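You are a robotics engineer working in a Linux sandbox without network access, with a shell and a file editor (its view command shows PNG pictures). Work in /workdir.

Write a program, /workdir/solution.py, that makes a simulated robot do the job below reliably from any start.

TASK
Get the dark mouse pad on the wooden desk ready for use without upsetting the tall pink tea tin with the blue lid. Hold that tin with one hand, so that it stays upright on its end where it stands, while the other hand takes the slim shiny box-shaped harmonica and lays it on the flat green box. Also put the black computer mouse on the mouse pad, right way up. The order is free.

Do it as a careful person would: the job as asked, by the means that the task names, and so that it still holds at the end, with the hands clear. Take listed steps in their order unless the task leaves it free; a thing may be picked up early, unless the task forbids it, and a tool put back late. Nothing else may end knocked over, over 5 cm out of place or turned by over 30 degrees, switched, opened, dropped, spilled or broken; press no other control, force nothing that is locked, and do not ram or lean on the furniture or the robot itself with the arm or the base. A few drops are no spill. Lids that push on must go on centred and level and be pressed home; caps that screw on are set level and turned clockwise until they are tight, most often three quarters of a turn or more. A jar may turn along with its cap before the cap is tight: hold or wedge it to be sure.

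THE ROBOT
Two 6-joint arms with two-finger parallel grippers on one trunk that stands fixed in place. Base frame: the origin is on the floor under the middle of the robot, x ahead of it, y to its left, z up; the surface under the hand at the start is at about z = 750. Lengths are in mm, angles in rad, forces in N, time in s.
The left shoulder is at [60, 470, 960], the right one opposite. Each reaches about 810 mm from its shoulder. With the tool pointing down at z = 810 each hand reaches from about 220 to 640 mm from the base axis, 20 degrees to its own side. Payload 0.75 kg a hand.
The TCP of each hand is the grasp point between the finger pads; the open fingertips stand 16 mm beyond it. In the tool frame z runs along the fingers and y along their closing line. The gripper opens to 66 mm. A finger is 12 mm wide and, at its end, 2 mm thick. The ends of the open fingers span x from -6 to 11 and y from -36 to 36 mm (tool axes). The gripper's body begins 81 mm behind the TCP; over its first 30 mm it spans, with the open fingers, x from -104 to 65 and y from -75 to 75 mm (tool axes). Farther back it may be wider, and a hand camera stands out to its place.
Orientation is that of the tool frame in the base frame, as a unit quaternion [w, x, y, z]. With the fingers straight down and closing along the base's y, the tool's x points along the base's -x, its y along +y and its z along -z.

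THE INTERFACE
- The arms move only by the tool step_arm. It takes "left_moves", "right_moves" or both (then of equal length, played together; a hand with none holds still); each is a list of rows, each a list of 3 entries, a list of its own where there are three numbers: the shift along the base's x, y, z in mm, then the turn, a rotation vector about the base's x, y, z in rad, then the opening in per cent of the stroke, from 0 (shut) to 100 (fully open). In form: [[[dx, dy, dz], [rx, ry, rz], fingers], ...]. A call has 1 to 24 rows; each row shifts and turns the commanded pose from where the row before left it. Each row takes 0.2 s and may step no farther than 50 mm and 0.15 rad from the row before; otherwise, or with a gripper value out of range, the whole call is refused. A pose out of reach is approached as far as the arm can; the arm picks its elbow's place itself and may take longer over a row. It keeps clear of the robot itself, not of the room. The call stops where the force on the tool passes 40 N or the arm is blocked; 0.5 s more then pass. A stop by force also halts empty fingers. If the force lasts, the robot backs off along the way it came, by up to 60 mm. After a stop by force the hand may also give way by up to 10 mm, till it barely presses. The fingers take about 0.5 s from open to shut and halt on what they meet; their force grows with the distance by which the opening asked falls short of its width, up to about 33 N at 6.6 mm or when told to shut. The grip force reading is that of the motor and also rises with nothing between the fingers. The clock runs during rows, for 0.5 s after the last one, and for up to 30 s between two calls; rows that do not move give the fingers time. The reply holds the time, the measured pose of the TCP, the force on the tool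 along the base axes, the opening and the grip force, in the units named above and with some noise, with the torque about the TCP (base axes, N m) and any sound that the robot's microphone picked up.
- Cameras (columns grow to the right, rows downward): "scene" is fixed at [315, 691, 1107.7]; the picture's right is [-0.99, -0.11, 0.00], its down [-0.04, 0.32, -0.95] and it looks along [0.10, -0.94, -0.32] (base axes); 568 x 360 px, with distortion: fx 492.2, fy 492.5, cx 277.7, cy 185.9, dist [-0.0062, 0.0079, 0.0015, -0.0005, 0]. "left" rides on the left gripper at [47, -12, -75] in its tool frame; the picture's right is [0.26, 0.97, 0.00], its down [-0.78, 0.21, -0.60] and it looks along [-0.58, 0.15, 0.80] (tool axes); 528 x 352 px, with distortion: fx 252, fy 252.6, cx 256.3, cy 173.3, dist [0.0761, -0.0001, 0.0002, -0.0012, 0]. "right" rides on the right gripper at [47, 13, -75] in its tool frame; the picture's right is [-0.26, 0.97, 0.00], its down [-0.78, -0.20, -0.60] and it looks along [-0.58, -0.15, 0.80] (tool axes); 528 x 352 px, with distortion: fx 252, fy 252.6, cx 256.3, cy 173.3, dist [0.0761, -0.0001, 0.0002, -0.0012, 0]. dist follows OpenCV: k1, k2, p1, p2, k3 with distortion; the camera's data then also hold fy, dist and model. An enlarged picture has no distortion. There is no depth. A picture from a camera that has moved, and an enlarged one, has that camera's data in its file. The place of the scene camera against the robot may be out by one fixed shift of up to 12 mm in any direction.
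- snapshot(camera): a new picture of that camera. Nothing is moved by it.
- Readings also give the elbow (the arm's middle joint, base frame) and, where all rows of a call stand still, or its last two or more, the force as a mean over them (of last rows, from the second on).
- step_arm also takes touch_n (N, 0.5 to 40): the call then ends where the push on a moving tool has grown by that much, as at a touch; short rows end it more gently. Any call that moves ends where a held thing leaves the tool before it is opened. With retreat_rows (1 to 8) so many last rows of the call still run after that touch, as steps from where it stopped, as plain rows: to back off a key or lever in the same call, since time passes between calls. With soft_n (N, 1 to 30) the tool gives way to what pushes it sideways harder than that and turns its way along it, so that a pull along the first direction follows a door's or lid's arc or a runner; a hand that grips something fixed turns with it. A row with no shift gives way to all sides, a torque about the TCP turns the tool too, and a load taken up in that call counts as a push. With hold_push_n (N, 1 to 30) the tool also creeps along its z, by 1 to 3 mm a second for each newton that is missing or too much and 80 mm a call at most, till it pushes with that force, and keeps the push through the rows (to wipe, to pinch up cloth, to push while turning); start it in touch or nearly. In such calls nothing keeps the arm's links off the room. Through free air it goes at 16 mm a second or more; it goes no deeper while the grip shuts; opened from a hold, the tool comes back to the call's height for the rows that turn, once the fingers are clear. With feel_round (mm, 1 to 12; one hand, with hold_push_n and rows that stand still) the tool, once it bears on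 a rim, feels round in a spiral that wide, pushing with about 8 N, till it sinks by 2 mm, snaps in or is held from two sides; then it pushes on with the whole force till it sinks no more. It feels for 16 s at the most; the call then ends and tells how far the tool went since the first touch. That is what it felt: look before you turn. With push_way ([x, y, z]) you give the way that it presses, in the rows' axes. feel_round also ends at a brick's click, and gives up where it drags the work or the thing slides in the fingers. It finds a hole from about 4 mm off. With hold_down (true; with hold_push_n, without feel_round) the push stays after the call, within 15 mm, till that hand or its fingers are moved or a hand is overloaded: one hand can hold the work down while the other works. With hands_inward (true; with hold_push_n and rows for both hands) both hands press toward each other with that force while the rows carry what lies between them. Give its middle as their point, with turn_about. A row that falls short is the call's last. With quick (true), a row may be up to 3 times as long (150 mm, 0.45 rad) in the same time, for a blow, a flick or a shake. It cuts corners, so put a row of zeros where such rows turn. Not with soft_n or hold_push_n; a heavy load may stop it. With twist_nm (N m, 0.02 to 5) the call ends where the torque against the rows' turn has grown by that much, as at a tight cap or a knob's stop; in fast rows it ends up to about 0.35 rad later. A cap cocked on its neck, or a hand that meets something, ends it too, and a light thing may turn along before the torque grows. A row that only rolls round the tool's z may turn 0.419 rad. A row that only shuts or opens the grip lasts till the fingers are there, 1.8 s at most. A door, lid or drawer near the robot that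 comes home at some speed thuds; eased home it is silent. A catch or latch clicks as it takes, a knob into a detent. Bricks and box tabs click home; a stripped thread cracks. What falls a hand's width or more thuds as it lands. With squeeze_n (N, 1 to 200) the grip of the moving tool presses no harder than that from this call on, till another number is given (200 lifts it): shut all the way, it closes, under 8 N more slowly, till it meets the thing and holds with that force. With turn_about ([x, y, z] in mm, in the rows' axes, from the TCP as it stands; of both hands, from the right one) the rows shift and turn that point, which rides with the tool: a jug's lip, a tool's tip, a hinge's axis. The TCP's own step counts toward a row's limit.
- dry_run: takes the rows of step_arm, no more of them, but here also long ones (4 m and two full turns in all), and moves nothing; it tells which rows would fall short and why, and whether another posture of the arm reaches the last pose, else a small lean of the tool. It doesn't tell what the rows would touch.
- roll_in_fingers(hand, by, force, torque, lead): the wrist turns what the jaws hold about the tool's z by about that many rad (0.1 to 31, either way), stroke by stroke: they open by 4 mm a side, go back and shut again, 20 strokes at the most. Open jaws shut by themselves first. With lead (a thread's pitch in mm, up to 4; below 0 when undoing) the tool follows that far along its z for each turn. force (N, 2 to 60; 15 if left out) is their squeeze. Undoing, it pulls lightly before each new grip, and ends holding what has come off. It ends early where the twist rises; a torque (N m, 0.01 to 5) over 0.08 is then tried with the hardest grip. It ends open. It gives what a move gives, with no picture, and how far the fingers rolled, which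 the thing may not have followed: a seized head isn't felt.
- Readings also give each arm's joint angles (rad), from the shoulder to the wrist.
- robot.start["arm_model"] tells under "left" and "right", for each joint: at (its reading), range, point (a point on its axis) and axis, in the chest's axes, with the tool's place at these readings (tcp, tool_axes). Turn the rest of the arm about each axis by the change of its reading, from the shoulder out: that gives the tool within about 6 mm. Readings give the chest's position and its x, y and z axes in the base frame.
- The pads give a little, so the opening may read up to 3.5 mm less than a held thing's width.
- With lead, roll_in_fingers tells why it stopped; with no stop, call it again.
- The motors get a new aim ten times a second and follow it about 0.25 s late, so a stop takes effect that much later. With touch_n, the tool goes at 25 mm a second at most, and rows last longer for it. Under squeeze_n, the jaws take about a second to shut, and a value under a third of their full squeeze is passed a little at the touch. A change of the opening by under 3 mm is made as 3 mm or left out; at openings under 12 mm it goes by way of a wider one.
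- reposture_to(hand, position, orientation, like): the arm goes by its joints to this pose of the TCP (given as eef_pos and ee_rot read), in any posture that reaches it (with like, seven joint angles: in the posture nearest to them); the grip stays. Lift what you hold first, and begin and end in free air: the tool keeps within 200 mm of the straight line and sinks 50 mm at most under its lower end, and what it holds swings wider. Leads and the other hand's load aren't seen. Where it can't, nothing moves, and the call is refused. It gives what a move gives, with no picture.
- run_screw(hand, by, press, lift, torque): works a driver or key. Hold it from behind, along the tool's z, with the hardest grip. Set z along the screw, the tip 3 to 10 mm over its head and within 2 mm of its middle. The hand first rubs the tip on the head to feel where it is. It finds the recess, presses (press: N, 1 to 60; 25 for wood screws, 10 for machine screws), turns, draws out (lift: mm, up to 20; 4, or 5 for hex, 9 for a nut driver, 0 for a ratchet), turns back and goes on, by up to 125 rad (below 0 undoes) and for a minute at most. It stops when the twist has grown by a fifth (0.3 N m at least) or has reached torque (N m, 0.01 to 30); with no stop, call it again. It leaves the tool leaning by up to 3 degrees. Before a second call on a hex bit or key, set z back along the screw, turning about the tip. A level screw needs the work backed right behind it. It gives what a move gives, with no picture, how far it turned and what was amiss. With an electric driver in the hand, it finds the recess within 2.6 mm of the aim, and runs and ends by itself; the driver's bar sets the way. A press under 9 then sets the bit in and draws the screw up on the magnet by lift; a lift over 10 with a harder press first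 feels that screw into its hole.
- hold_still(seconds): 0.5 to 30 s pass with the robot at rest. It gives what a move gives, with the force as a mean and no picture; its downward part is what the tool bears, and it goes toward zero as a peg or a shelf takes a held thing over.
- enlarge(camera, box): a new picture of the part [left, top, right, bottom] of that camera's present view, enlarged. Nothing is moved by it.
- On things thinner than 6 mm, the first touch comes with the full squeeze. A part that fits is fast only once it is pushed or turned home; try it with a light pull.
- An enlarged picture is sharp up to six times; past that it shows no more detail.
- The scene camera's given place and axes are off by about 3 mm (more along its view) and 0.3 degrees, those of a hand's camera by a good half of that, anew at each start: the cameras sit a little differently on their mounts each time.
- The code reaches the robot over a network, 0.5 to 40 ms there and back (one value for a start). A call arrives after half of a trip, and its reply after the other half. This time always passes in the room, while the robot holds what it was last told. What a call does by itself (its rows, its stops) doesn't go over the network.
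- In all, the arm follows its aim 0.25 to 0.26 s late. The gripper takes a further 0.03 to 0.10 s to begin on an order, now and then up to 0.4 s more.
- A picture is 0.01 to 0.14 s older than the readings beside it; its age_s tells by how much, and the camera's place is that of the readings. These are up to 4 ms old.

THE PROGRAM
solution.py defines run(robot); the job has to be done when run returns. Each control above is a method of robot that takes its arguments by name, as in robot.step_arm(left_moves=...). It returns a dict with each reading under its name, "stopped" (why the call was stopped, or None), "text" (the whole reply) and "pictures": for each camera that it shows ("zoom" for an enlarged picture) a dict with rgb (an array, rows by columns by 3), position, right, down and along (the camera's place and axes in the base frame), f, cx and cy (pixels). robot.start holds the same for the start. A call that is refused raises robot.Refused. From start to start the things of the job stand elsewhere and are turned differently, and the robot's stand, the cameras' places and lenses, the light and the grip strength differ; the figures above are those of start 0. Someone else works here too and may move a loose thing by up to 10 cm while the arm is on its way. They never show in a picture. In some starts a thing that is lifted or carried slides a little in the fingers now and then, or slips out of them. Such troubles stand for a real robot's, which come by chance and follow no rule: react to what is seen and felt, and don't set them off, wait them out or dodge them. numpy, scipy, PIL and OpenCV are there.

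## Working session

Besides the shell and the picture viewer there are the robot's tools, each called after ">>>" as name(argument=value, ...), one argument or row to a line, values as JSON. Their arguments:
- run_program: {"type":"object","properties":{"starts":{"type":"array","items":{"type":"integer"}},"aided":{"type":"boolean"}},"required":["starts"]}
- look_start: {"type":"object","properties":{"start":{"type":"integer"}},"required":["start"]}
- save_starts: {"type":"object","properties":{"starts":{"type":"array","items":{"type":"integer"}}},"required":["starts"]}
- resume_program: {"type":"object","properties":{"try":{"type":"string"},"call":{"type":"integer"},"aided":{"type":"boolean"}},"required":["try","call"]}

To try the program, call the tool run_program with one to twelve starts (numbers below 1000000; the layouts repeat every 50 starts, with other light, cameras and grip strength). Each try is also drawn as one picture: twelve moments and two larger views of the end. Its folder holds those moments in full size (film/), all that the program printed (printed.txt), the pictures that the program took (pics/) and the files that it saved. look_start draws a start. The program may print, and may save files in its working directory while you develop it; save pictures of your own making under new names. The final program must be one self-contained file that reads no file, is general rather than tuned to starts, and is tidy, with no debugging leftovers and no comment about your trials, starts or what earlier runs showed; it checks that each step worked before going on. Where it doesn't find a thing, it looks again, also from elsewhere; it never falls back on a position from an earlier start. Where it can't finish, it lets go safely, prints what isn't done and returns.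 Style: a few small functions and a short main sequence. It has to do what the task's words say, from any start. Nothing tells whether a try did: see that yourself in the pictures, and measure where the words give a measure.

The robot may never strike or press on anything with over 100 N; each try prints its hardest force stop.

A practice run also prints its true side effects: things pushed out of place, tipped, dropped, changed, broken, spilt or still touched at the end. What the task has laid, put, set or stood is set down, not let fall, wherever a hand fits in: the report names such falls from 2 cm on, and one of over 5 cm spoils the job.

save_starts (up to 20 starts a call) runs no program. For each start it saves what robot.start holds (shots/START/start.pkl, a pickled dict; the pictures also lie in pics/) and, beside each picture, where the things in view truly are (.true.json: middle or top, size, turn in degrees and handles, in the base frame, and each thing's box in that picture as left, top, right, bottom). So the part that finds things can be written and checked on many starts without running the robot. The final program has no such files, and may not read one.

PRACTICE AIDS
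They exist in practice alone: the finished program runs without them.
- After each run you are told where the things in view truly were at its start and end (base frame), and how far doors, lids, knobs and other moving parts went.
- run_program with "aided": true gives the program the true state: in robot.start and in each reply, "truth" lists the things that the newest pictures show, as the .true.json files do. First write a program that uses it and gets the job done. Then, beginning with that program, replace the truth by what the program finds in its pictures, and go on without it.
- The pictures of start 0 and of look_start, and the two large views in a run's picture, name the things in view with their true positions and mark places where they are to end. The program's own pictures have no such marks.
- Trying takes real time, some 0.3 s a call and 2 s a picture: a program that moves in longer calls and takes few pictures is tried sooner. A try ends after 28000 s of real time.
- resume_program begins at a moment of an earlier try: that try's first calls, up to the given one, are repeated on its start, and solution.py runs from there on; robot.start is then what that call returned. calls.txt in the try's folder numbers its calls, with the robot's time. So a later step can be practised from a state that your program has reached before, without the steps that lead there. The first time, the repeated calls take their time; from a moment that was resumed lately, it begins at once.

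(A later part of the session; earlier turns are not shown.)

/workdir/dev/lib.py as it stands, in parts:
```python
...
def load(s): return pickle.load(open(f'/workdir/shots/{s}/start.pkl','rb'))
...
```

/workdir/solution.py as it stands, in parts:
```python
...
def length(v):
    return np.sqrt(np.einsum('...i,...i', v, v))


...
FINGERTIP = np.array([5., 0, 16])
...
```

```bash
cd /workdir; cat src/p3_vision.py src/p4_survey.py; cat src/x0_log.py
```

```text
# ---------------------------------------------------------------- finding things in pictures

def slab(name, corner, heights):
    """Corner points of a block with rounded upright edges."""
    angles = np.linspace(0, np.pi / 2, 5)
    quarter = np.array(SIZE[name][:2]) / 2 - corner + corner * np.c_[np.cos(angles), np.sin(angles)]
    return np.array([(sx * x, sy * y, z) for x, y in quarter for sx in (1, -1) for sy in (1, -1) for z in heights])


def mouse_shell():
    """Points on the mouse, front toward +x, from (x, half width, height) of its cross sections."""
    sections = [(-58.5, 4, 7), (-56, 12, 14), (-50, 20, 23), (-42, 25.3, 30), (-32, 28.5, 35), (-20, 29.8, 38),
                (-8, 29.5, 38), (8, 28.5, 37), (26, 27, 33), (44, 25.3, 26), (53, 24, 21), (58.5, 18, 15)]
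    profile = [(1, .02), (1, .14), (.97, .45), (.85, .7), (.63, .9), (0, 1)]
    return np.array([(x, side * y * half, z * top)
                     for x, half, top in sections for y, z in profile for side in (1, -1)])


# Of the harmonica only the top cover shows: its sides mirror what it lies on.
SHAPE = {'pad': slab('pad', 9, [2]), 'box': slab('box', 1, [0, 11]), 'tin': slab('tin', 15, [1, 115]),
         'harmonica': slab('harmonica', 1, [20]) * (.96, .9, 1), 'mouse': mouse_shell()}
RIM_HEIGHT = {'pad': 2, 'box': 9, 'tin': 112, 'harmonica': 20, 'mouse': 14}
# Weights on the logarithms of red, green and blue that make a thing stand out; some differ by what it lies on.
TINT = {'pad': (-1.3, 0, .2), 'box': (-2, 2, 0), 'tin': (-1, -1.5, 2.8), 'harmonica': (-1.7, -1.8, 3.7),
        'mouse': (-3.3, 0, 2.7)}
TINT_ON = {('mouse', DESK): (-1.5, 0, .7), ('harmonica', BOX_TOP): (0, -6, 5)}
FINGER = np.array([(x, y, z) for z, xs, ys in ((18, (-3, 12), (-1, 4)), (-58, (-30, 30), (5, 30)))
                   for x in xs for y in ys], float)


def sample(image, pixels):
    flat = pixels.reshape(len(pixels), -1, 2).astype(np.float32)
    return cv2.remap(image, flat, None, cv2.INTER_LINEAR).reshape(pixels.shape[:-1] + image.shape[2:])


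class View:
    """A new picture from a hand's camera."""

    def __init__(self, arm):
        picture = arm.robot.snapshot(camera=arm.side)['pictures'][arm.side]
        self.arm, self.q = arm, arm.read_joints()
        self.focal = np.array([picture['f'], picture.get('fy', picture['f'])])
        self.centre, self.distortion = [picture['cx'], picture['cy']], picture.get('dist', np.zeros(5))
        self.colour = np.log(cv2.GaussianBlur(picture['rgb'].astype(np.float32), (0, 0), .8) + 6)
        self.open = np.zeros(self.colour.shape[:2], np.float32)
        self.open[2:-2, 2:-2] = 1
        R, p = arm.pose()
        for side in (1, -1):
            finger = (FINGER + (0, arm.read('grip_width') / 2, 0)) * (1, side, 1)
            cv2.fillConvexPoly(self.open, cv2.convexHull(self.project(p + finger @ R.T).astype(np.int32)), 0)

    def camera(self, error=None):
        error = self.arm.error if error is None else error
        R, p = tool_pose(self.arm.side, self.q + error[:6])
        return R @ turn(error[6:9]) @ self.arm.mount[0], p + R @ (self.arm.mount[1] + error[9:])

    def project(self, points, error=None):
        R, eye = self.camera(error)
        ahead = (points - eye) @ R
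        flat = ahead[..., :2] / np.maximum(ahead[..., 2:], 1)
        square = np.minimum((flat**2).sum(-1, keepdims=True), 2)
        return flat * (1 + self.distortion[0] * square + self.distortion[1] * square**2) * self.focal + self.centre

    def shows(self, points, blockers):
        """Which points are in the picture and hidden neither by the fingers nor by the blockers."""
        seen = sample(self.open, self.project(points)) > .99
        if blockers:
            rays = points + np.geomspace(.01, .9, 14)[:, None, None] * (self.camera()[1] - points)
            seen &= room_distance(rays, blockers).min(0) > 2
        return seen

    def tinted(self, name, height):
        return self.colour @ np.float32(TINT_ON.get((name, height), TINT[name]))


def rim(flat, points, spacing):
    """Evenly spaced points round the hull of flat, with the hull's outward normals there."""
    hull = cv2.convexHull(flat.astype(np.float32), returnPoints=False).ravel()
    hull = np.r_[hull, hull[0]]
    sides = np.diff(flat[hull], axis=0)
    run = np.r_[0, np.cumsum(length(sides))]
    at = np.linspace(0, run[-1], int(np.clip(run[-1] / spacing, 24, 160)), endpoint=False)
    along = sides[np.searchsorted(run, at, 'right') - 1]
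    return (np.array([np.interp(at, run, column) for column in points[hull].T]).T,
            along[:, ::-1] * (1, -1) / length(along)[:, None])


class Outline:
    """The visible outline of a thing in a view, and the contrast across it when moved out by OFFSETS pixels."""
    OFFSETS = np.arange(-50, 50.1, .5)

    def __init__(self, view, name, place, places):
        R, eye = view.camera()
        ahead = (placed(SHAPE[name], place) - eye) @ R
        points, normals = rim(view.focal * ahead[:, :2] / np.maximum(ahead[:, 2:], 1), SHAPE[name], 5)
        blockers = {other: at for other, at in places.items() if other != name}
        seen = view.shows(placed(points, place), blockers) & (ahead[:, 2].min() > 20)
        self.view, self.name, self.place = view, name, place.copy()
        self.points, self.normals, self.share = points[seen], normals[seen], seen.mean()
        self.pixels = view.project(placed(self.points, place))
        if seen.any():
            lines = self.pixels[:, None] + self.OFFSETS[:, None] * self.normals[:, None]
            tint, clear = sample(view.tinted(name, place[2]), lines), sample(view.open, lines) > .99
            step = (np.roll(tint, 3, 1) - np.roll(tint, -3, 1)) * np.roll(clear, 3, 1) * np.roll(clear, -3, 1)
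            self.contrast = np.tanh(step / .5)

    def shift(self, place, error=None):
        """How many pixels outward the outline of a thing at place lies."""
        return ((self.view.project(placed(self.points, place), error) - self.pixels) * self.normals).sum(-1)

    def edges(self, around, window):
        """The likeliest edge near the given offsets, and its strength."""
        weighted = self.contrast * np.exp(-.5 * ((self.OFFSETS - around[:, None]) / window)**2)
        return self.OFFSETS[weighted.argmax(1)], np.maximum(weighted.max(1), 0)


def outlines(name, place, views, places):
    return [line for line in (Outline(view, name, place, places) for view in views) if line.share > .12]


def best_move(lines, steps, span):
    """The sum of steps, up to span times each, that gives the outlines most contrast; and that contrast.

    A step is a change of place (four numbers) and of the arm's errors (twelve).
    """
    slopes = np.vstack([np.array([line.shift(line.place + step[:4], line.view.arm.error + step[4:])
                                  for step in steps]).T for line in lines])
    contrast = cv2.GaussianBlur(np.vstack([line.contrast for line in lines]), (31, 1), .5 + span / 5)

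    def cost(moves):
        columns = (moves @ slopes.T - Outline.OFFSETS[0]) * 2
        return -sample(contrast, np.dstack(np.broadcast_arrays(columns, np.arange(len(slopes))))).mean(1)

    move, least = optimise(cost, [-span] * len(steps), [span] * len(steps), *{3: (800, 4), 5: (4000, 8)}[len(steps)])
    return move @ steps, -least


def fit(name, place, views, places, reach):
    """Moves place by up to about reach mm to where the outline has most contrast; gives it and that contrast."""
    steps = np.eye(16)[[0, 1, 3]] * [[1], [1], [1.6 / SIZE[name][0]]]
    for span in (reach, reach / 3, 2):
        lines = outlines(name, place, views, places)
        if not lines:
            return place, 0
        move, quality = best_move(lines, steps, span)
        place = place + move[:4]
    return place, quality


def candidates(name, height, views, middle, half):
    """The likeliest places of a thing in a patch of desk, from the views laid flat at the height of its rim."""
    cell = 6 if name == 'pad' else 3
    border = int(length(np.array(SIZE[name][:2])) / 2 / cell) + 2
    axes = [m + cell * np.arange(-int(h / cell) - border, int(h / cell) + border + 1) for m, h in zip(middle, half)]
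    grid = np.stack(np.meshgrid(*axes, [height + RIM_HEIGHT[name]], indexing='ij'), -1)[:, :, 0]
    total, count = 0, .5
    for view in views:
        pixels = view.project(grid)
        seen = cv2.erode(np.uint8(sample(view.open, pixels) > .99), np.ones((5, 5)))
        slope = np.array(np.gradient(cv2.GaussianBlur(sample(view.tinted(name, height), pixels), (0, 0), .7)))
        total, count = total + seen * slope / np.hypot(np.hypot(*slope), .15), count + seen
    slope = np.array([cv2.GaussianBlur(part / count, (0, 0), 1) for part in total])
    points, normals = rim(SHAPE[name][:, :2], SHAPE[name], 2 * cell)
    yaws = np.radians({'pad': np.arange(-9, 10, 3), 'box': np.arange(0, 90, 5), 'tin': np.arange(0, 90, 8),
                       'harmonica': np.arange(0, 180, 6), 'mouse': np.arange(0, 360, 8)}[name])
    rows, columns = np.array(grid.shape[:2]) - 2 * border
    score = np.zeros((len(yaws), rows, columns))
    for layer, R in zip(score, rot(2, yaws)):
        for (i, j), normal in zip(np.rint((points @ R.T)[:, :2] / cell).astype(int) + border, normals @ R[:2, :2].T):
            layer -= np.tensordot(normal, slope[:, i:i + rows, j:j + columns], 1)
    found = []
    for _ in range(4):
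        k, i, j = np.unravel_index(score.argmax(), score.shape)
        found.append(np.array([axes[0][i + border], axes[1][j + border], height, yaws[k]]))
        score[:, max(i - 6, 0):i + 7, max(j - 6, 0):j + 7] = -np.inf
    return found


def landmarks(views, places):
    return [line for name in ('pad', 'tin') if name in places for line in outlines(name, places[name], views, places)]


def align(views, places, span, loose=False):
    """Roughly fits the landmarks to the views by a turn of the hand and, if loose, a shift of the pad."""
    arm, lines = views[0].arm, landmarks(views, places)
    steps = np.r_[np.c_[np.zeros((3, 4)), arm.usual.T[3:6] / 14], np.eye(16)[:2 * loose]]
    move = best_move(lines, steps, span)[0] if lines else np.zeros(16)
    return move[:4], arm.error + move[4:]


def calibrate(arms, views, places):
    """Fits the arms' errors and the places of pad and tin to their edges in all views, of which the last is new."""
    rough = align(views[-1:], places, 40)[1]
    for window in (5, 3, 1.5):
        lines = landmarks(views, places)
        edges = [line.edges(line.shift(line.place, rough if window == 5 and line.view is views[-1] else None), window)
                 for line in lines]

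        def unpack(v):
            return ({arm: arm.usual @ part for arm, part in zip(arms, np.split(v[:24], 2))},
                    {name: places[name] + (x, y, 0, yaw / 100)
                     for name, (x, y, yaw) in zip(('pad', 'tin'), np.split(v[24:], 2)) if name in places})

        def misfit(v):
            errors, moved = unpack(v)
            gaps = [(line.shift(moved[line.name], errors[line.view.arm]) - offset) * strength
                    for line, (offset, strength) in zip(lines, edges)]
            gaps = np.concatenate([[], *gaps])
            return np.r_[gaps / (1 + (gaps / window * 2)**2)**.25 / 1.5, v[:24], v[24:] / 100, moved['pad'][3] / .02]

        first = np.concatenate([np.linalg.solve(arm.usual, arm.error) for arm in arms] + [np.zeros(6)])
        errors, moved = unpack(least_squares(misfit, first, max_nfev=12).x)
        arms[0].error, arms[1].error = errors.values()
        places.update(moved, room=moved['pad'])


# ---------------------------------------------------------------- looking

def aimed(azimuth, lean, roll):
    """Tool axes that lean from straight down toward an azimuth and are rolled about the vertical."""
    return rot(2, azimuth) @ rot(1, -lean) @ rot(2, roll - azimuth) @ DOWN


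def viewpoint(arm, target, distance, wrist_roll, places):
    """Joint angles from which the camera sees target over the fingers, as steeply as may be."""
    sight = arm.mount[0] @ [0, -.33, .94]
    blockers = {name: at for name, at in places.items() if name == 'room' or length(at[:2] - target[:2]) > 40}

    def joints(v):
        R = aimed(v[:, 0], v[:, 1], v[:, 2])
        eye = target - (R @ sight) * v[:, 3:]
        return joints_for(arm.side, R, eye - R @ arm.mount[1]), eye

    def cost(v):
        q, eye = joints(v)
        hidden = np.minimum(room_distance(np.linspace(eye, target, 10)[:-1], blockers).min(0) - 25, 0)
        return (np.minimum(arm.clearance(q, places) - 35, 0)**2 / 10 + 10 * np.maximum(.85 - q[:, 2], 0)
                + hidden**2 / 100 + 12 * (1 - (eye[:, 2] - target[2]) / v[:, 3])
                + ((v[:, 3] - distance) / 60)**2 + 2 * (q[:, 5] - wrist_roll)**2)

    best, _ = optimise(cost, [-4, 0, -4, .7 * distance], [4, 1, 4, 1.3 * distance])
    return joints(best[None])[0][0]


LOOKOUT = np.array([255., -75, 1110])  # over the robot's own trunk
REST = {'left': np.array([.2, -.7, 2.1, 0, 1.6, 0]), 'right': np.array([1., -.6, 2.1, 0, 1.6, 0])}
# Views of the pad, by point looked at (pad's frame), distance and roll of the wrist.
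SURVEY = {'right': [((0, -40), 400, 1.4), ((-60, -230), 330, .6), ((20, -40), 330, -.6), ((0, -20), 400, -1.7),
                    ((0, -200), 280, -2.6)],
          'left': [((0, 0), 400, 0), ((0, 20), 360, 1.5), ((0, 0), 330, -1.5)]}
PLAINLY_SEEN = {'pad': .4, 'box': .6, 'tin': .5, 'harmonica': .5, 'mouse': .38}


class Desk:
    """What the robot knows of the desk: where the things are, and the views that show them there."""

    def __init__(self, robot):
        self.left, self.right = Arm(robot, 'left'), Arm(robot, 'right')
        self.left.other, self.right.other = self.right, self.left
        self.places, self.views = {}, []

    def without(self, *names):
        return {name: at for name, at in self.places.items() if name not in names}

    def height_under(self, name, xy):
        """The height of the surface that a thing at xy rests on."""
        for below, top in (('box', BOX_TOP), ('pad', PAD_TOP)):
            if name not in (below, 'pad') and below in self.places:
                if thing_distance(np.r_[xy, top - 1], below, self.places[below]) < 0:
                    return top
        return DESK

    def rest(self, arm):
        arm.travel(REST[arm.side], self.places)

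    def suppose_pad(self, place):
        """Calibrates the right arm on a supposed pad; gives how well the views agree, the places and the errors."""
        places, self.right.error = {'pad': place}, np.zeros(12)
        for span in (45, 15):
            shift, self.right.error = align(self.views, places, span, loose=True)
            places['pad'] = places['pad'] + shift
        calibrate([self.left, self.right], self.views, places)
        share = np.mean([Outline(view, 'pad', places['pad'], places).share for view in self.views])
        quality = fit('pad', places['pad'], self.views, places, 2)[1]
        note('pad', places['pad'], quality, share, length(self.right.error[:6]) / .05)
        return quality * min(share / .5, 1), places, self.right.error

    def find_pad(self):
        for way in (.6, .8, .4):
            self.views, self.right.error = [], np.zeros(12)
            for lean, roll in ((.3, 0), (.15, -.45), (.15, .5)):
                self.right.follow([joints_for('right', aimed(way, lean, way + roll), LOOKOUT)])
                self.views.append(View(self.right))
            found = map(self.suppose_pad, candidates('pad', DESK, self.views, (530, 110), (130, 190)))
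            quality, places, error = max(found, key=lambda entry: entry[0])
            if quality > .62:
                self.places, self.right.error = places, error
                return
        raise Trouble('the mouse pad is not to be seen')

    def look_at(self, arm, target, distance, wrist_roll):
        arm.travel(viewpoint(arm, target, distance, wrist_roll, self.places), self.places)
        return View(arm)

    def plausible(self, name, place):
        """A thing is in no other, and is not the stripe that is printed on the box."""
        rest = self.without(name)
        inside = name != 'pad' and room_distance(placed(core(name)[:, :3], place), rest).min() < 0
        stripe = place[2] >= BOX_TOP and abs(np.sin(2 * (place[3] - rest['box'][3]))) < .3
        return not (inside or stripe)

    def search(self, name, views):
        """Searches the pad and the desk beside it, favouring the last known place; tells whether the thing was seen."""
        found, rest = [], self.without(name)
        for at in candidates(name, PAD_TOP, views, self.places['room'][:2] + (-45, -85), (190, 250)):
            at[2] = self.height_under(name, at[:2])
            for heading in (0, np.pi) if name == 'mouse' else (0,):
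                place, quality = fit(name, at + (0, 0, 0, heading), views, rest, 10)
                quality *= min(sum(line.share for line in outlines(name, place, views, rest)) / 1.5, 1)
                if quality > PLAINLY_SEEN[name] and self.plausible(name, place):
                    found.append((quality - length(place[:2] - self.places.get(name, place)[:2]) / 800, place))
        if found:
            self.places[name] = max(found, key=lambda entry: entry[0])[1]
        note(f'search {name}', self.places.get(name), [round(float(f[0]), 2) for f in found])
        return bool(found)

    def survey(self):
        """Finds the pad, calibrates both arms on it and finds the things."""
        self.find_pad()
        for arm in (self.right, self.left):
            self.search('tin', self.views)
            self.rest(arm.other)
            for spot, distance, wrist_roll in SURVEY[arm.side]:
                self.views.append(self.look_at(arm, placed(np.r_[spot, 0.], self.places['pad']), distance, wrist_roll))
                calibrate([self.left, self.right], self.views, self.places)
        for name in ('tin', 'box', 'mouse', 'harmonica'):
            if not self.search(name, self.views):
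                self.find_again(name, self.right)

    def find_again(self, name, arm):
        """Looks for a thing afresh, first where it was last, then over the whole desk."""
        spots = [placed(np.r_[spot, 0.], self.places['room']) for spot in ((0, -20), (-50, -230))] * 2
        if name in self.places:
            spots = [self.places[name][:3]] * 2 + spots
        views = []
        for count, spot in enumerate(spots):
            views.append(self.look_at(arm, spot, 320, (-.8, .8, -2, 2)[count % 4]))
            if count % 2 and self.search(name, views):
                return
        raise Trouble(f'the {name} is not to be seen')

    def still_there(self, name, view):
        """Whether a close view shows the thing about where it was; if so, refines that across the line of sight."""
        before = self.places[name]
        place, quality = fit(name, before, [view], self.places, 14)
        move, sight = place - before, before[:3] - view.camera()[1]
        move[:2] -= sight[:2] * (move[:3] @ sight) / (sight @ sight)
        note(f'close {name}', place - before, move[:2], quality, Outline(view, name, before, self.places).share)
        if quality < PLAINLY_SEEN[name] or length(move[:2]) > 12 or abs(move[3]) * SIZE[name][0] > 27:
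            return False
        self.places[name] = before + move
        return True

    def locate(self, name, arm):
        """Looks at a thing that has been moved, or searches for it if it is not where it should be."""
        self.places[name][2] = self.height_under(name, self.places[name][:2])
        view = self.look_at(arm, self.places[name][:3], max(280, 1.4 * SIZE[name][0]), arm.joints()[5])
        if not self.still_there(name, view):
            self.find_again(name, arm)


# ---- development log
import pickle, time
np.set_printoptions(precision=2, suppress=True, linewidth=200)
LOG = {'views': [], 'notes': []}
def note(*a):
    LOG['notes'].append((len(LOG['views']), a)); open('notes.txt', 'a').write(' '.join(['[%d]' % len(LOG['views'])] + [('%.2f' % x if isinstance(x, (float, np.floating)) else str(x)) for x in a]) + '\n')
_init = View.__init__
def _logged(self, arm):
    robot = arm.robot; got = {}
    class Tap:
        def snapshot(s, camera):
            got['r'] = robot.snapshot(camera=camera); return got['r']
    arm.robot = Tap(); _init(self, arm); arm.robot = robot
    LOG['views'].append((arm.side, arm.read_joints(), arm.other.read_joints(), float(arm.read('grip_width')), got['r']['pictures'][arm.side]))
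    LOG.setdefault('state', []).append(({k: v.copy() for k, v in LOG['desk'].places.items()}, arm.error.copy(), got['r'].get('truth'), arm.reading['t']))
View.__init__ = _logged
_step = Arm.step
def _logstep(self, rows, **o):
    before = tool_pose(self.side, self.read_joints()); ok = _step(self, rows, **o); r = self.reading
    T = {t['name']: (t.get('centre', t.get('top')), t.get('yaw'), t.get('tilt')) for t in r.get('truth') or [] if t['name'] in ('tea tin', 'harmonica', 'wireless mouse', 'green string box', 'mouse pad')}
    T.update({t['name']: t['now'] for t in r.get('truth') or [] if abs(t.get('now', 0)) > .05})
    LOG.setdefault('steps', []).append(dict(side=self.side, t=r['t'], n=len(rows), shift=np.sum([a for a, b in rows], 0), spin=np.sum([b for a, b in rows], 0), before=before, after=tool_pose(self.side, self.read_joints()), pose=self.pose(), opening=self.opening, o=o, truth=T, views=len(LOG['views']),
        r={k: v for k, v in r.items() if k not in ('text', 'truth', 'pictures')}))
    if not ok: note('STOP', self.side, self.reading['t'], self.reading['stopped'][:100], self.read('wrist_force'), self.joints())
    return ok
Arm.step = _logstep
_dinit = Desk.__init__
def _d(self, robot):
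    _dinit(self, robot); LOG['desk'] = self
Desk.__init__ = _d
_run = run
def run(robot):
    try: _run(robot)
    except Trouble as e: print('TROUBLE', e); LOG['trouble'] = e
    finally:
        d = LOG['desk']
        pickle.dump((robot.start, None, None, LOG['views']), open('log.pkl', 'wb'))
        pickle.dump(LOG.get('steps'), open('steps.pkl', 'wb'))
        pickle.dump((LOG.get('state'), d.places, d.left.error, d.right.error), open('state.pkl', 'wb'))
```

```bash
cd /workdir; ls; ls dev; ls -d runs/037* 2>/dev/null || ls -d */037* ; cat dev/pe.py; cat dev/ck.py; cat dev/feas3.py; cat dev/final.py
```

```text
dev
m1.png
old
pics
runs
shots
solution.py
src
start0
__pycache__
a.txt
all_top.py
b.txt
build.py
cal.py
cb.py
ck.py
data.py
dbg.py
ed.py
ev.py
fake.py
feas.py
feas2.py
feas3.py
final.py
fit0.py
fit_005_start21.png
fit_005_start6.png
fitj.py
gb.py
gt.py
hand.py
hard.py
hb.py
hb2.py
kin.py
lay.py
ld.py
lib.py
lk.py
lk2.py
m1.png
m2.png
mb.py
mo.py
mont.py
multi.py
mv.py
need.py
nn.sh
onpad.py
opts.py
ortho.py
ortho_raw.npy
ov.py
ov2.py
ov3.py
pb.py
pe.py
pe2.py
plan0.py
plot.py
po.py
pu.py
ref.npz
ref.pkl
ref.py
rs.py
sb.py
shell.npy
shell.py
show.py
sl.py
slack.py
st.py
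steps.py
stops.py
summ.py
sv.py
t29.py
tau.py
te.npy
te.py
tin.py
tops.py
tr.py
vA.py
vis.py
wide.py
runs/037_start27
runs/037_start46
runs/037_start48
runs/037_start70
runs/037_start96
runs/037_start98
"""effect of all pushes"""
import pickle,sys,glob,re,numpy as np; sys.path.insert(0,'/workdir')
from solution import *
for d in sorted(sum([glob.glob(f'../runs/{r}_start*') for r in sys.argv[1:]],[])):
    try: S=pickle.load(open(d+'/steps.pkl','rb')); st=pickle.load(open(d+'/state.pkl','rb'))[0]
    except Exception: continue
    L=open(d+'/notes.txt').read().splitlines(); name=None
    for i,l in enumerate(L):
        if ' grasp ' in l: name=l.split()[2]
        if 'awkward' in l: name='harmonica'
        m=re.match(r'\[(\d+)\] shove \((-?\d+), (-?\d+), array\(\[(.*)\]\)\) (.*)',l)
        if not m: continue
        v,along,travel=map(int,m.groups()[:3]); w=np.array([float(x) for x in m.group(4).split(',')])
        nxt=[int(x[1:x.index(']')]) for x in L[i+1:] if ' grasp ' in x or 'awkward' in x]; e=nxt[0] if nxt else len(st)-1
        P=[(a,b) for a,b in zip(S,S[1:]) if v<=b['views']<=e and b['opening']==0 and b['n']>5 and (b['pose'][1]+b['pose'][0]@FINGERTIP)[2]<790 and length(b['shift'][:2])>15]
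        if not P or e>=len(st): continue
        a,b=P[0]; z=[(x['pose'][1]+x['pose'][0]@FINGERTIP)[2] for x in (a,b)]
        before,after=st[b['views']-1][0][name],st[e][0][name]; exp=pushed(name,before,along,travel)
        R=aimed(*w[:3]); oh=overhang(R,np.sign(travel)*rot(2,(before[3]+exp[3])/2)[:,1])
        da=(after[3]-before[3]+np.pi/2)%np.pi-np.pi/2 if name=='harmonica' else (after[3]-before[3]+np.pi)%(2*np.pi)-np.pi
        print(d[8:],name[:3],'%4d %4d lean %.2f oh %5.2f h %4.1f z %4.1f %4.1f cost %5s'%(along,travel,w[1],oh,w[3],z[0]-before[2],z[1]-before[2],m.group(5)),'turn %5.2f of %5.2f shift %3.0f of %3.0f'%(da,exp[3]-before[3],length((after-before)[:2]),length((exp-before)[:2])),[k for k in b['truth'] if 'button' in k or 'wheel' in k])
"""clicks and moved controls"""
import pickle,sys,glob,numpy as np
for d in sorted(sum([glob.glob(f'../runs/{r}_start*') for r in sys.argv[1:]],[])):
    ev=[]
    for s in pickle.load(open(d+'/steps.pkl','rb')):
        x={k:round(v,1) for k,v in s['truth'].items() if np.isscalar(v) and abs(v)>.25}
        if x and (not ev or ev[-1][2]!=x): ev.append((s['views'],round(s['t']),x))
        if s['r'].get('heard'): ev.append((s['views'],round(s['t']),s['r']['heard']))
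    print(d[8:],ev)
import sys,numpy as np,types,time,cv2; sys.path.insert(0,'/workdir')
import solution as S
from solution import *
from lib import load,truth,padxy,STARTS
from feas2 import places_of
S.note=lambda *a:None
def setq(arm,q): arm.reading={arm.side+'_joint angles':np.insert(q*JOINT_SIGNS[arm.side],2,0)}
def desk_of(n):
    d=Desk(types.SimpleNamespace(start=load(n))); d.places=places_of(truth(n),padxy(n)); d.places['room']=d.places['pad']
    setq(d.left,REST['left']); setq(d.right,REST['right']); return d
def one(n):
    d=desk_of(n); out={}
    c=plan_grasp(d,'harmonica',d.places['harmonica'])[1]
    if c>12:
        b=best_push(d,d.left,'harmonica',0,hardship(c)); print(n,'awkward',c,b)
        if b:
            S.note=print; v=plan_tin_grip(d,d.right,REST['left']); setq(d.right,joints_for('right',*tin_grip(d.places['tin'],v)))
            b=best_push(d,d.left,'harmonica',0,hardship(c)); S.note=lambda *a:None
            if b: d.places['harmonica']=pushed('harmonica',d.places['harmonica'],*b[:2])
            setq(d.right,REST['right'])
    v=plan_grasp(d,'harmonica',d.places['harmonica'])[0]
    v=plan_tin_grip(d,d.left,joints_for('right',*grasp_pose('harmonica',d.places['harmonica'],v,20))); setq(d.left,joints_for('left',*tin_grip(d.places['tin'],v)))
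    for name in ('harmonica','mouse'):
        out[name]=[dict(d.places),[]]
        for _ in range(4):
            pitch=least_pitch(d,name); v,c=plan_grasp(d,name,d.places[name],pitch); out[name][1].append(c)
            if c<7: break
            best=best_push(d,d.right,name,pitch,hardship(c))
            if not best: break
            tot=plan_push(d,d.right,name,*best[:2],99)[1]
            out[name][1].append((tot,best,-np.sign(best[1])*aimed(*best[2][:3])[:,2]@rot(2,pushed(name,d.places[name],best[0],.6*best[1])[3])[:,1])); d.places[name]=pushed(name,d.places[name],*best[:2])
        if name=='harmonica': setq(d.left,REST['left']); d.places['harmonica']=d.places['box']+(0,0,11,.785)
    return n,out
def top(P,name,w,label):
    im=np.full((300,330,3),255,np.uint8); px=lambda X:np.int32(np.c_[(300-X[:,1])/2,(800-X[:,0])/2])
    for lo,hi in BLOCKS: cv2.polylines(im,[px(placed(np.array([[lo[0],lo[1],0],[lo[0],hi[1],0],[hi[0],hi[1],0],[hi[0],lo[1],0]]),P['room']))],True,(160,160,160))
    for k,at in P.items():
        if k!='room': cv2.polylines(im,[cv2.convexHull(px(placed(SHAPE[k],at)))],True,(0,0,0))
    cv2.circle(im,tuple(px(placed(np.array([[40.,0,0]]),P[name]))[0]),2,(0,0,0),-1)
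    at=P[name]
    for tot,b,_ in w:
        for s in (0,1):
            R,p=push_pose(name,at,*b,s); cv2.polylines(im,[px(np.array([p+R@FINGERTIP,p-100*R[:,2]]))],False,(0,0,255))
        at=pushed(name,at,*b[:2]); cv2.polylines(im,[cv2.convexHull(px(placed(SHAPE[name],at)))],True,(255,0,0))
    cv2.putText(im,label,(2,295),0,.45,(0,120,0)); return im
if __name__=='__main__':
    import multiprocessing as mp; from mont import mont; ims=[]
    with mp.Pool(2) as pool:
        for n,out in pool.imap(one,list(map(int,sys.argv[1:])) or STARTS):
            for name,(P,L) in out.items():
                if L[0]>7:
                    print(n,name[:3],*['%.0f'%x if np.isscalar(x) else '(%.0f: %d %.0f lean %.2f h %.0f gap %.0f over %.2f)'%(x[0],*x[1][:2],x[1][2][1],x[1][2][3],x[1][2][4],x[2]) for x in L])
                    if len(L)!=3 or L[-1]>12: ims.append(top(P,name,L[1::2],'%d %s'%(n,name)))
    if ims: mont(ims[:10],'m1.png',cols=5,w=330,h=300)
import glob,re
s=''.join(open(glob.glob(f'/workdir/src/{p}*.py')[0]).read() for p in('p1','p2','p3','p4','p5'))
s=''.join(l for l in s.splitlines(True) if not l.strip().startswith('note('))
a='''    best, least = optimise(cost, [0, .5, -.8, -1], [3.99, .85, .8, 1], 2500)
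    return best
'''
assert a in s; s=s.replace(a,'''    return optimise(cost, [0, .5, -.8, -1], [3.99, .85, .8, 1], 2500)[0]
''')
assert 'note(' not in s
open('/workdir/solution.py','w').write(s); compile(s,'s','exec')
print(len(s.splitlines()),'lines; long:',[(i+1,len(l)) for i,l in enumerate(s.splitlines()) if len(l)>120])
```

```bash
cd /workdir/dev; export OMP_NUM_THREADS=1 OPENBLAS_NUM_THREADS=1; python pe.py 037; python ck.py 037; cat a.txt | cut -c1-200; cat ../runs/037_start48/notes.txt | cut -c1-170
```

```text
037_start27 har    0   22 lean 0.66 oh -0.14 h 10.9 z 12.3 10.4 cost 12.20 turn -0.08 of  0.00 shift  19 of  22 []
037_start46 mou   -6   90 lean 0.93 oh  1.12 h 29.0 z 30.8 31.3 cost 59.81 turn -0.15 of  0.00 shift  61 of  90 []
037_start46 mou  -42  -90 lean 0.76 oh -0.06 h 17.2 z 18.5 13.4 cost  7.81 turn  1.05 of  1.10 shift  56 of  44 []
037_start46 mou  -42  -38 lean 0.87 oh  0.57 h 17.8 z 16.5 17.2 cost  4.91 turn  0.50 of  0.46 shift  26 of  19 []
037_start48 mou   -6   38 lean 0.85 oh  1.00 h 29.0 z 28.7 26.0 cost 62.98 turn -0.16 of  0.00 shift  22 of  38 ['second mouse button']
037_start48 mou  -42  -90 lean 0.78 oh  0.12 h 15.7 z 15.5 15.7 cost 27.11 turn  0.98 of  1.10 shift  61 of  44 []
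037_start48 mou   42   38 lean 0.76 oh  0.72 h 16.7 z 16.2 18.1 cost 29.04 turn  0.16 of  0.46 shift  13 of  19 ['second mouse button']
037_start70 mou  -42  -90 lean 0.79 oh  0.94 h 21.0 z 20.6 22.7 cost  8.99 turn  0.89 of  1.10 shift  61 of  44 []
037_start96 mou   -6   70 lean 0.89 oh  1.07 h 29.0 z 29.0 30.7 cost 64.95 turn -0.11 of  0.00 shift  45 of  70 ['second mouse button']
037_start96 mou  -42  -90 lean 0.82 oh -0.12 h 20.2 z 21.2 14.2 cost 38.06 turn  1.03 of  1.10 shift  55 of  44 []
037_start96 mou   -6   38 lean 0.85 oh  1.05 h 29.0 z 30.2 29.5 cost 14.50 turn  0.02 of  0.00 shift  25 of  38 ['second mouse button']
037_start98 mou   -6   38 lean 0.88 oh  1.02 h 29.0 z 29.4 29.2 cost 62.89 turn -0.03 of  0.00 shift  12 of  38 []
037_start98 mou   -6   38 lean 0.84 oh  0.97 h 28.9 z 28.9 24.9 cost 54.07 turn -0.17 of  0.00 shift  16 of  38 ['second mouse button']
037_start98 mou  -42  -90 lean 0.77 oh  0.15 h 20.6 z 19.3 18.9 cost 15.50 turn  1.04 of  1.10 shift  55 of  44 []
037_start98 mou   -6   22 lean 0.83 oh  0.84 h 28.6 z 29.1 19.7 cost 11.30 turn -0.05 of  0.00 shift  17 of  22 []
037_start98 mou   -6   38 lean 0.80 oh  0.71 h 29.0 z 31.1 13.1 cost  7.65 turn -0.13 of  0.00 shift  42 of  38 []
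037_start27 []
037_start46 []
037_start48 [(18, 272, {'second mouse button': 0.8}), (18, 272, 'click'), (18, 273, {'second mouse button': 0.8}), (36, 573, {'second mouse button': 1.2}), (36, 573, 'click, click, click'), (36, 574, {'second mouse button': 1.2})]
037_start70 []
037_start96 [(26, 447, {'second mouse button': 0.3}), (30, 521, 'click, click, click, click'), (32, 555, 'click')]
037_start98 [(23, 351, {'second mouse button': 1.2}), (23, 351, 'click, click, click, click'), (23, 352, {'second mouse button': 1.2}), (23, 353, {'second mouse button': 1.1}), (40, 654, 'click')]
0 mou 22 (1: -42 38 lean 0.35 h 8 gap 9 over 0.34) 0
1 mou 73 (1: -42 -38 lean 0.44 h 12 gap 10 over 0.39) 0
5 mou 150 (10: -42 -70 lean 0.51 h 15 gap 9 over 0.46) 0
7 mou 44 (2: -42 54 lean 0.60 h 17 gap 9 over 0.42) 0
11 mou 212 (11: -6 90 lean 0.81 h 29 gap 4 over 0.67) 1
12 mou 52 (2: -42 38 lean 0.52 h 13 gap 9 over 0.45) 1
13 mou 799 (5: -42 -70 lean 0.70 h 21 gap 10 over 0.58) 1
17 mou 32 (2: -42 -38 lean 0.72 h 10 gap 10 over -0.30) 2
18 mou 526 (12: -42 70 lean 0.90 h 21 gap 6 over 0.64) 5
20 mou 1087 (8: -42 -90 lean 0.80 h 21 gap 7 over 0.58) 1
23 mou 22 (2: -42 54 lean 0.85 h 17 gap 10 over -0.11) 1
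26 mou 52 (2: -42 38 lean 0.51 h 21 gap 8 over 0.47) 0
27 har 9
28 mou 159 (4: -42 54 lean 0.63 h 21 gap 7 over 0.50) 1
29 mou 9 (2: -42 38 lean 0.60 h 16 gap 9 over 0.28) 1
30 mou 88 (3: -42 54 lean 0.88 h 21 gap 11 over -0.19) 4
31 mou 319 (1: -42 -38 lean 0.48 h 9 gap 10 over 0.36) 0
34 mou 1174 (46: -42 -90 lean 0.90 h 21 gap 8 over 0.59) 1
35 mou 110 (3: -18 -38 lean 0.62 h 24 gap 9 over 0.45) 1
36 mou 18 (1: 42 -38 lean 0.66 h 14 gap 10 over 0.00) 1
37 mou 9 (1: -42 38 lean 0.76 h 17 gap 11 over -0.00) 1
38 mou 97 (1: -42 70 lean 0.45 h 8 gap 10 over -0.18) 2
39 mou 203 (8: -42 54 lean 0.79 h 20 gap 7 over 0.63) 1
40 mou 57 (1: -42 -22 lean 0.42 h 9 gap 10 over 0.23) 1
42 mou 48 (3: -18 -54 lean 0.60 h 23 gap 10 over 0.43) 0
44 mou 89 (3: -42 54 lean 0.56 h 20 gap 8 over 0.52) 0
46 mou 1224 (33: -6 90 lean 0.87 h 29 gap 8 over 0.73) 100 (2: -42 -90 lean 0.58 h 10 gap 10 over -0.18) 2
47 mou 136 (2: -42 -38 lean 0.62 h 16 gap 10 over 0.34) 1
48 mou 1109 (14: -6 38 lean 0.89 h 29 gap 10 over 0.69) 375 (2: -42 -54 lean 0.74 h 13 gap 10 over -0.20) 6
49 mou 111 (5: -18 -54 lean 0.71 h 29 gap 7 over 0.43) 1
[3] pad [553.75 142.49 750.     0.01] 0.86 0.58 0.97
[3] pad [548.33 268.2  750.     0.  ] 0.48 0.53 1.43
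[3] pad [556.5  -25.53 750.    -0.  ] 0.54 0.74 1.19
[3] pad [552.21  36.54 750.    -0.01] 0.42 0.72 1.04
[3] search tin [488.16 206.6  753.     0.86] [0.88, 0.88]
[8] search tin [482.68 202.48 753.     0.93] [0.85, 0.85]
[11] search tin [484.68 200.4  753.     0.93] [0.91, 0.72]
[11] search box [ 440.63 -116.23  750.      1.17] [0.85, 0.63]
[11] search mouse [ 593.01 -127.05  750.      1.75] [0.8, 0.69]
[11] search harmonica [504.76  23.72 753.     1.33] [0.83, 0.57, 0.56]
[11] awkward 0.58
[11] tin grip [2.19 0.61 0.11 0.55] 0.08
[12] close tin [0.48 1.46 0.   0.  ] [0.52 1.12] 0.94 1.00
[12] pressed 11.90 [-0.59  0.85 -3.31] [-12.2   5.1   7.5] 54.5
[12] held [ 0.94  1.65 -1.97] [ 2.7  2.7 12.6] 47.5 7.7
[12] grasp harmonica 0.10 [-0.02 -0.43 -0.09 -0.14 -4.14] 0.56
[13] close harmonica [ 0.4  -2.51  0.    0.01] [ 0.93 -1.59] 0.84 1.00
[13] down [-0.29  1.74 -4.94] [-7.8 -8.1  4.7]
[13] closed 28.4 20.3 -5.68
[13] carry [-0.19  0.17 -2.4   0.3   2.22  0.    0.07 -0.06] 0.96
[13] set [ 0.76 -0.21  1.14 -0.    0.  ] [-2.7 -1.6  8.6] 27.5
[14] close box [-0.42  0.09  0.   -0.  ] [-0.41  0.07] 0.86 0.86
[15] close harmonica [-1.95  0.17  0.    0.02] [-1.91  0.06] 0.81 1.00
[15] tin after [501.2  215.39 865.26] [ 1.5  0.7 11.8] 47.0 7.0
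[16] close tin [-3.56 -5.89  0.    0.  ] [-3.02 -4.63] 0.79 0.46
[16] grasp mouse 0.74 [  0.88  -0.09  -0.15  -0.01 -12.06] 1082.37
[16] shove (-6, 38, array([-0.39,  0.85, -0.02, 29.  ,  3.08])) 62.98
[17] close mouse [0. 0. 0. 0.] [0. 0.] 0 0.00
[18] close mouse [-0.33  0.28  0.   -0.01] [-0.2   0.22] 0.78 1.00
[19] close mouse [15.59  2.51  0.   -0.16] [12.85  4.41] 0.81 1.00
[21] search mouse [ 571.18 -129.9   750.      1.58] [0.78, 0.66]
[21] grasp mouse 0.74 [ -0.44   0.14  -0.15   0.02 -12.95] 645.52
[21] shove (-6, 22, array([-0.46,  0.85, -0.2 , 26.29,  8.1 ])) 57.74
[22] close mouse [0. 0. 0. 0.] [0. 0.] 0 0.00
[23] close mouse [ 0.52 -1.1   0.   -0.02] [ 0.27 -0.95] 0.81 1.00
[24] close mouse [19.27 -0.48  0.   -0.03] [16.09  2.01] 0.82 1.00
[26] search mouse [ 567.64 -129.82  750.      1.55] [0.78, 0.65]
[26] grasp mouse 0.63 [ -0.18   0.15  -0.15   0.01 -13.  ] 527.24
[26] shove (-6, 22, array([-0.49,  0.8 , -0.23, 29.  ,  8.5 ])) 52.84
[27] close mouse [0. 0. 0. 0.] [0. 0.] 0 0.00
[28] close mouse [-0.04 -0.38  0.    0.  ] [-0.08 -0.34] 0.82 1.00
[29] close mouse [16.49 -2.27  0.   -0.08] [13.51 -0.04] 0.85 1.00
[31] search mouse [ 561.09 -131.18  750.      1.49] [0.82, 0.66]
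[31] grasp mouse 0.69 [ -0.29   0.17  -0.15   0.02 -12.96] 487.66
[31] shove (-42, -90, array([-0.49,  0.78,  1.8 , 15.71,  5.51])) 27.11
[32] close mouse [ 1.2   0.41  0.   -0.01] [0.77 0.19] 0.70 1.00
[33] close mouse [ 7.71 17.32  0.   -0.12] [ 6.05 17.1 ] 0.77 1.00
[35] search mouse [609.68 -94.58 750.     2.47] [0.77, 0.58]
[35] grasp mouse 0.72 [ -0.97   0.63  -0.15   0.02 -12.  ] 3783.84
[35] shove (42, 38, array([ 0.02,  0.76,  0.62, 16.66,  9.89])) 29.04
[36] close mouse [-2.98  2.44  0.    0.02] [-1.17  1.76] 0.56 0.24
[37] close mouse [10.59  2.13  0.   -0.28] [7.01 2.66] 0.72 1.00
[39] search mouse [ 610.85 -107.98  750.      2.63] [0.75, 0.62]
[39] grasp mouse 0.69 [  0.35   0.7   -0.15   0.02 -12.  ] 37.68
[39] shove (-6, 22, array([-0.12,  0.87, -2.55, 29.  ,  4.99])) 15.86
[40] close mouse [-2.23 -0.5   0.    0.01] [-2.23 -0.5 ] 0.64 0.91
[41] close mouse [ 9.5  12.37  0.   -0.02] [ 9.48 12.39] 0.72 1.00
[43] search mouse [ 608.9  -115.08  750.      2.62] [0.77, 0.62, 0.45, 0.37]
[43] grasp mouse 0.68 [  0.08   0.84  -0.15   0.02 -12.04] 6.94
[44] close mouse [-0.56  0.36  0.   -0.01] [-0.08  0.09] 0.41 0.91
[44] down [-0.37  1.9  -4.75] [-19.8 -19.9  10.7]
[44] closed 59.9 19.8 -5.19
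[44] carry [-0.6  -0.64  1.09  2.4   4.61  0.    0.18  0.06] 1.28
[44] set [-1.7   3.79  2.54 -6.28 -0.01] [ -6.3 -12.5   7.8] 59.9
[45] close pad [-1.78 -1.46  0.    0.01] [-0.83 -1.27] 0.86 0.39
[46] close mouse [-2.46 -1.84  0.   -0.02] [-2.07 -1.66] 0.61 1.00
[47] close box [3.21 2.81 0.   0.  ] [3.22 2.8 ] 0.68 0.96
[48] close harmonica [ 0.22 10.59  0.    0.17] [ 0.69 10.06] 0.06 1.00
[50] search harmonica [ 439.49 -116.38  761.     -1.18] []
[52] search harmonica [495.49 -90.38 761.     2.39] [0.46]
[52] awkward 0.08
[52] tin grip [0.8  0.62 0.   0.28] 0.00
[53] close tin [ 0.07 -2.83  0.    0.02] [ 0.05 -2.18] 0.85 1.00
[53] pressed 7.71 [-1.35  1.3  -4.57] [-7.1  5.6  9.7] 54.8
[53] held [-1.44 -0.38 -2.39] [-3.3  0.5 13.6] 48.3 7.8
[53] grasp harmonica 0.10 [ 0.91  0.19 -0.01 -0.01  1.33] 0.08
[54] close harmonica [ 0.27 -1.47  0.   -0.03] [-0.04 -1.12] 0.78 1.00
[54] down [-0.06  0.52 -4.09] [-12.9 -12.4   7. ]
[54] closed 27.5 19.7 -3.51
[54] carry [ -0.26  -0.31   0.   -10.08   6.49   0.     0.31   0.16] 6.98
[54] set [ 0.03 -1.42 -0.42 -0.   -0.  ] [-0.6 -0.1  6.2] 27.3
[55] close box [6.09 4.25 0.   0.  ] [6.14 4.16] 0.88 0.80
[56] close harmonica [-2.1  -0.31  0.   -0.02] [-2.04 -0.39] 0.88 1.00
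[56] tin after [464.1  179.05 862.96] [-1.1 -0.9 12. ] 48.1 7.7
[57] close tin [ 2.7   3.76  0.   -0.03] [2.03 2.78] 0.80 0.50
```

```bash
cd /workdir/dev; export OMP_NUM_THREADS=1 OPENBLAS_NUM_THREADS=1; cat > mm.py <<'E'
"""steps in which box/harmonica moved"""
import pickle,sys,glob,numpy as np; sys.path.insert(0,'/workdir')
from solution import *
for d in sorted(glob.glob(f'../runs/{sys.argv[1]}*')):
    S=pickle.load(open(d+'/steps.pkl','rb')); last={}
    print(d)
    for s in S:
        for k in ('green string box','harmonica'):
            if k in s['truth']:
                p=np.array(s['truth'][k][0],float)
                if k in last and length(p-last[k][0])>3: print('  ',k,'view',last[k][1],'->',s['views'],'t %.0f'%s['t'],last[k][0],p,'tip',s['pose'][1]+s['pose'][0]@FINGERTIP,'open',s['opening'])
                last[k]=(p,s['views'])
E
python mm.py 037_start48; python mm.py 037_start98;python mm.py 037_start46;python mm.py 037_start96
```

```text
../runs/037_start48
   harmonica view 13 -> 13 t 165 [505.  23. 764.] [506.  23. 791.] tip [504.03  22.49 782.18] open 0
   harmonica view 13 -> 13 t 175 [506.  23. 791.] [475. -47. 798.] tip [473.43 -48.57 789.35] open 0
   harmonica view 13 -> 13 t 182 [475. -47. 798.] [ 441. -112.  796.] tip [ 438.25 -111.79  788.49] open 0
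   harmonica view 13 -> 13 t 184 [ 441. -112.  796.] [ 446. -111.  790.] tip [ 443.7  -110.86  781.95] open 0
   harmonica view 13 -> 13 t 187 [ 446. -111.  790.] [ 443. -116.  773.] tip [ 440.83 -114.99  764.3 ] open 0
   harmonica view 32 -> 32 t 504 [ 444. -116.  772.] [500. -92. 772.] tip [ 616.61 -146.95  765.65] open 0
   green string box view 54 -> 54 t 851 [ 446. -112.  755.] [ 454. -106.  755.] tip [495.11 -92.2  761.3 ] open 0
   harmonica view 54 -> 54 t 857 [498. -92. 772.] [498. -93. 790.] tip [495.43 -93.74 778.54] open 0
   harmonica view 54 -> 54 t 859 [498. -93. 790.] [467. -91. 799.] tip [463.87 -92.36 787.82] open 0
   harmonica view 54 -> 54 t 864 [467. -91. 799.] [ 444. -113.  798.] tip [ 441.46 -113.44  786.35] open 0
   harmonica view 54 -> 54 t 866 [ 444. -113.  798.] [ 446. -112.  785.] tip [ 444.31 -111.37  773.51] open 0
   harmonica view 54 -> 54 t 867 [ 446. -112.  785.] [ 449. -110.  787.] tip [ 447.74 -110.2   775.88] open 0
   harmonica view 54 -> 54 t 869 [ 449. -110.  787.] [ 446. -115.  773.] tip [ 443.68 -114.99  760.88] open 0
../runs/037_start98
   harmonica view 13 -> 13 t 163 [505.  24. 764.] [508.  25. 782.] tip [504.27  21.14 780.61] open 0
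   harmonica view 13 -> 13 t 173 [508.  25. 782.] [479. -45. 788.] tip [471.67 -44.83 789.07] open 0
   harmonica view 13 -> 13 t 180 [479. -45. 788.] [ 446. -116.  789.] tip [ 440.81 -112.1   789.85] open 0
   harmonica view 13 -> 13 t 182 [ 446. -116.  789.] [ 447. -115.  782.] tip [ 442.4  -111.95  782.39] open 0
   harmonica view 13 -> 13 t 185 [ 447. -115.  782.] [ 447. -117.  772.] tip [ 442.57 -113.97  771.81] open 0
   green string box view 32 -> 32 t 508 [ 444. -114.  755.] [ 447. -113.  755.] tip [ 614.06 -146.34  768.85] open 0
   harmonica view 32 -> 32 t 508 [ 448. -117.  772.] [500. -93. 772.] tip [ 614.06 -146.34  768.85] open 0
   harmonica view 40 -> 40 t 654 [500. -93. 772.] [493. -96. 772.] tip [ 601.47 -113.98  763.12] open 0
   green string box view 51 -> 51 t 817 [ 446. -113.  755.] [ 458. -108.  755.] tip [487.34 -99.53 764.2 ] open 0
   harmonica view 51 -> 51 t 823 [490. -97. 772.] [492. -97. 791.] tip [ 489.89 -100.35  783.18] open 0
   harmonica view 51 -> 51 t 825 [492. -97. 791.] [ 478. -103.  798.] tip [ 474.88 -106.69  789.33] open 0
   harmonica view 51 -> 51 t 827 [ 478. -103.  798.] [ 445. -110.  796.] tip [ 441.96 -113.18  787.64] open 0
   harmonica view 51 -> 51 t 829 [ 445. -110.  796.] [ 445. -111.  785.] tip [ 442.25 -115.05  776.46] open 0
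   harmonica view 51 -> 51 t 831 [ 445. -111.  785.] [ 449. -105.  789.] tip [ 446.82 -107.36  781.11] open 0
   harmonica view 51 -> 51 t 833 [ 449. -105.  789.] [ 446. -108.  773.] tip [ 443.41 -111.51  763.43] open 0
../runs/037_start46
   harmonica view 13 -> 13 t 161 [479.  23. 763.] [471.  23. 764.] tip [473.52  20.5  758.01] open 0
   harmonica view 13 -> 13 t 167 [471.  23. 764.] [472.  22. 785.] tip [474.58  19.26 778.76] open 0
   harmonica view 13 -> 13 t 176 [472.  22. 785.] [300. -40. 807.] tip [301.25 -41.22 801.26] open 0
   harmonica view 13 -> 13 t 189 [300. -40. 807.] [ 400. -120.  793.] tip [ 400.58 -121.59  787.57] open 0
   harmonica view 13 -> 13 t 192 [ 400. -120.  793.] [ 403. -117.  786.] tip [ 403.33 -119.06  779.99] open 0
   harmonica view 13 -> 13 t 193 [ 403. -117.  786.] [ 406. -115.  790.] tip [ 407.34 -116.77  783.87] open 0
   harmonica view 13 -> 13 t 196 [ 406. -115.  790.] [ 402. -119.  773.] tip [ 403.4  -120.67  767.32] open 0
../runs/037_start96
   harmonica view 13 -> 13 t 159 [478.  23. 763.] [474.  22. 764.] tip [474.52  21.48 758.35] open 0
   harmonica view 13 -> 13 t 165 [474.  22. 764.] [473.  21. 784.] tip [474.13  19.81 779.53] open 0
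   harmonica view 13 -> 13 t 174 [473.  21. 784.] [322. -38. 802.] tip [320.84 -39.07 800.11] open 0
   harmonica view 13 -> 13 t 186 [322. -38. 802.] [ 398. -117.  788.] tip [ 397.84 -120.56  788.27] open 0
   harmonica view 13 -> 13 t 189 [ 398. -117.  788.] [ 404. -116.  781.] tip [ 402.97 -119.22  781.5 ] open 0
   harmonica view 13 -> 13 t 190 [ 404. -116.  781.] [ 406. -113.  781.] tip [ 405.16 -115.81  781.33] open 0
   harmonica view 13 -> 13 t 192 [ 406. -113.  781.] [ 405. -115.  772.] tip [ 404.61 -117.83  772.97] open 0
```

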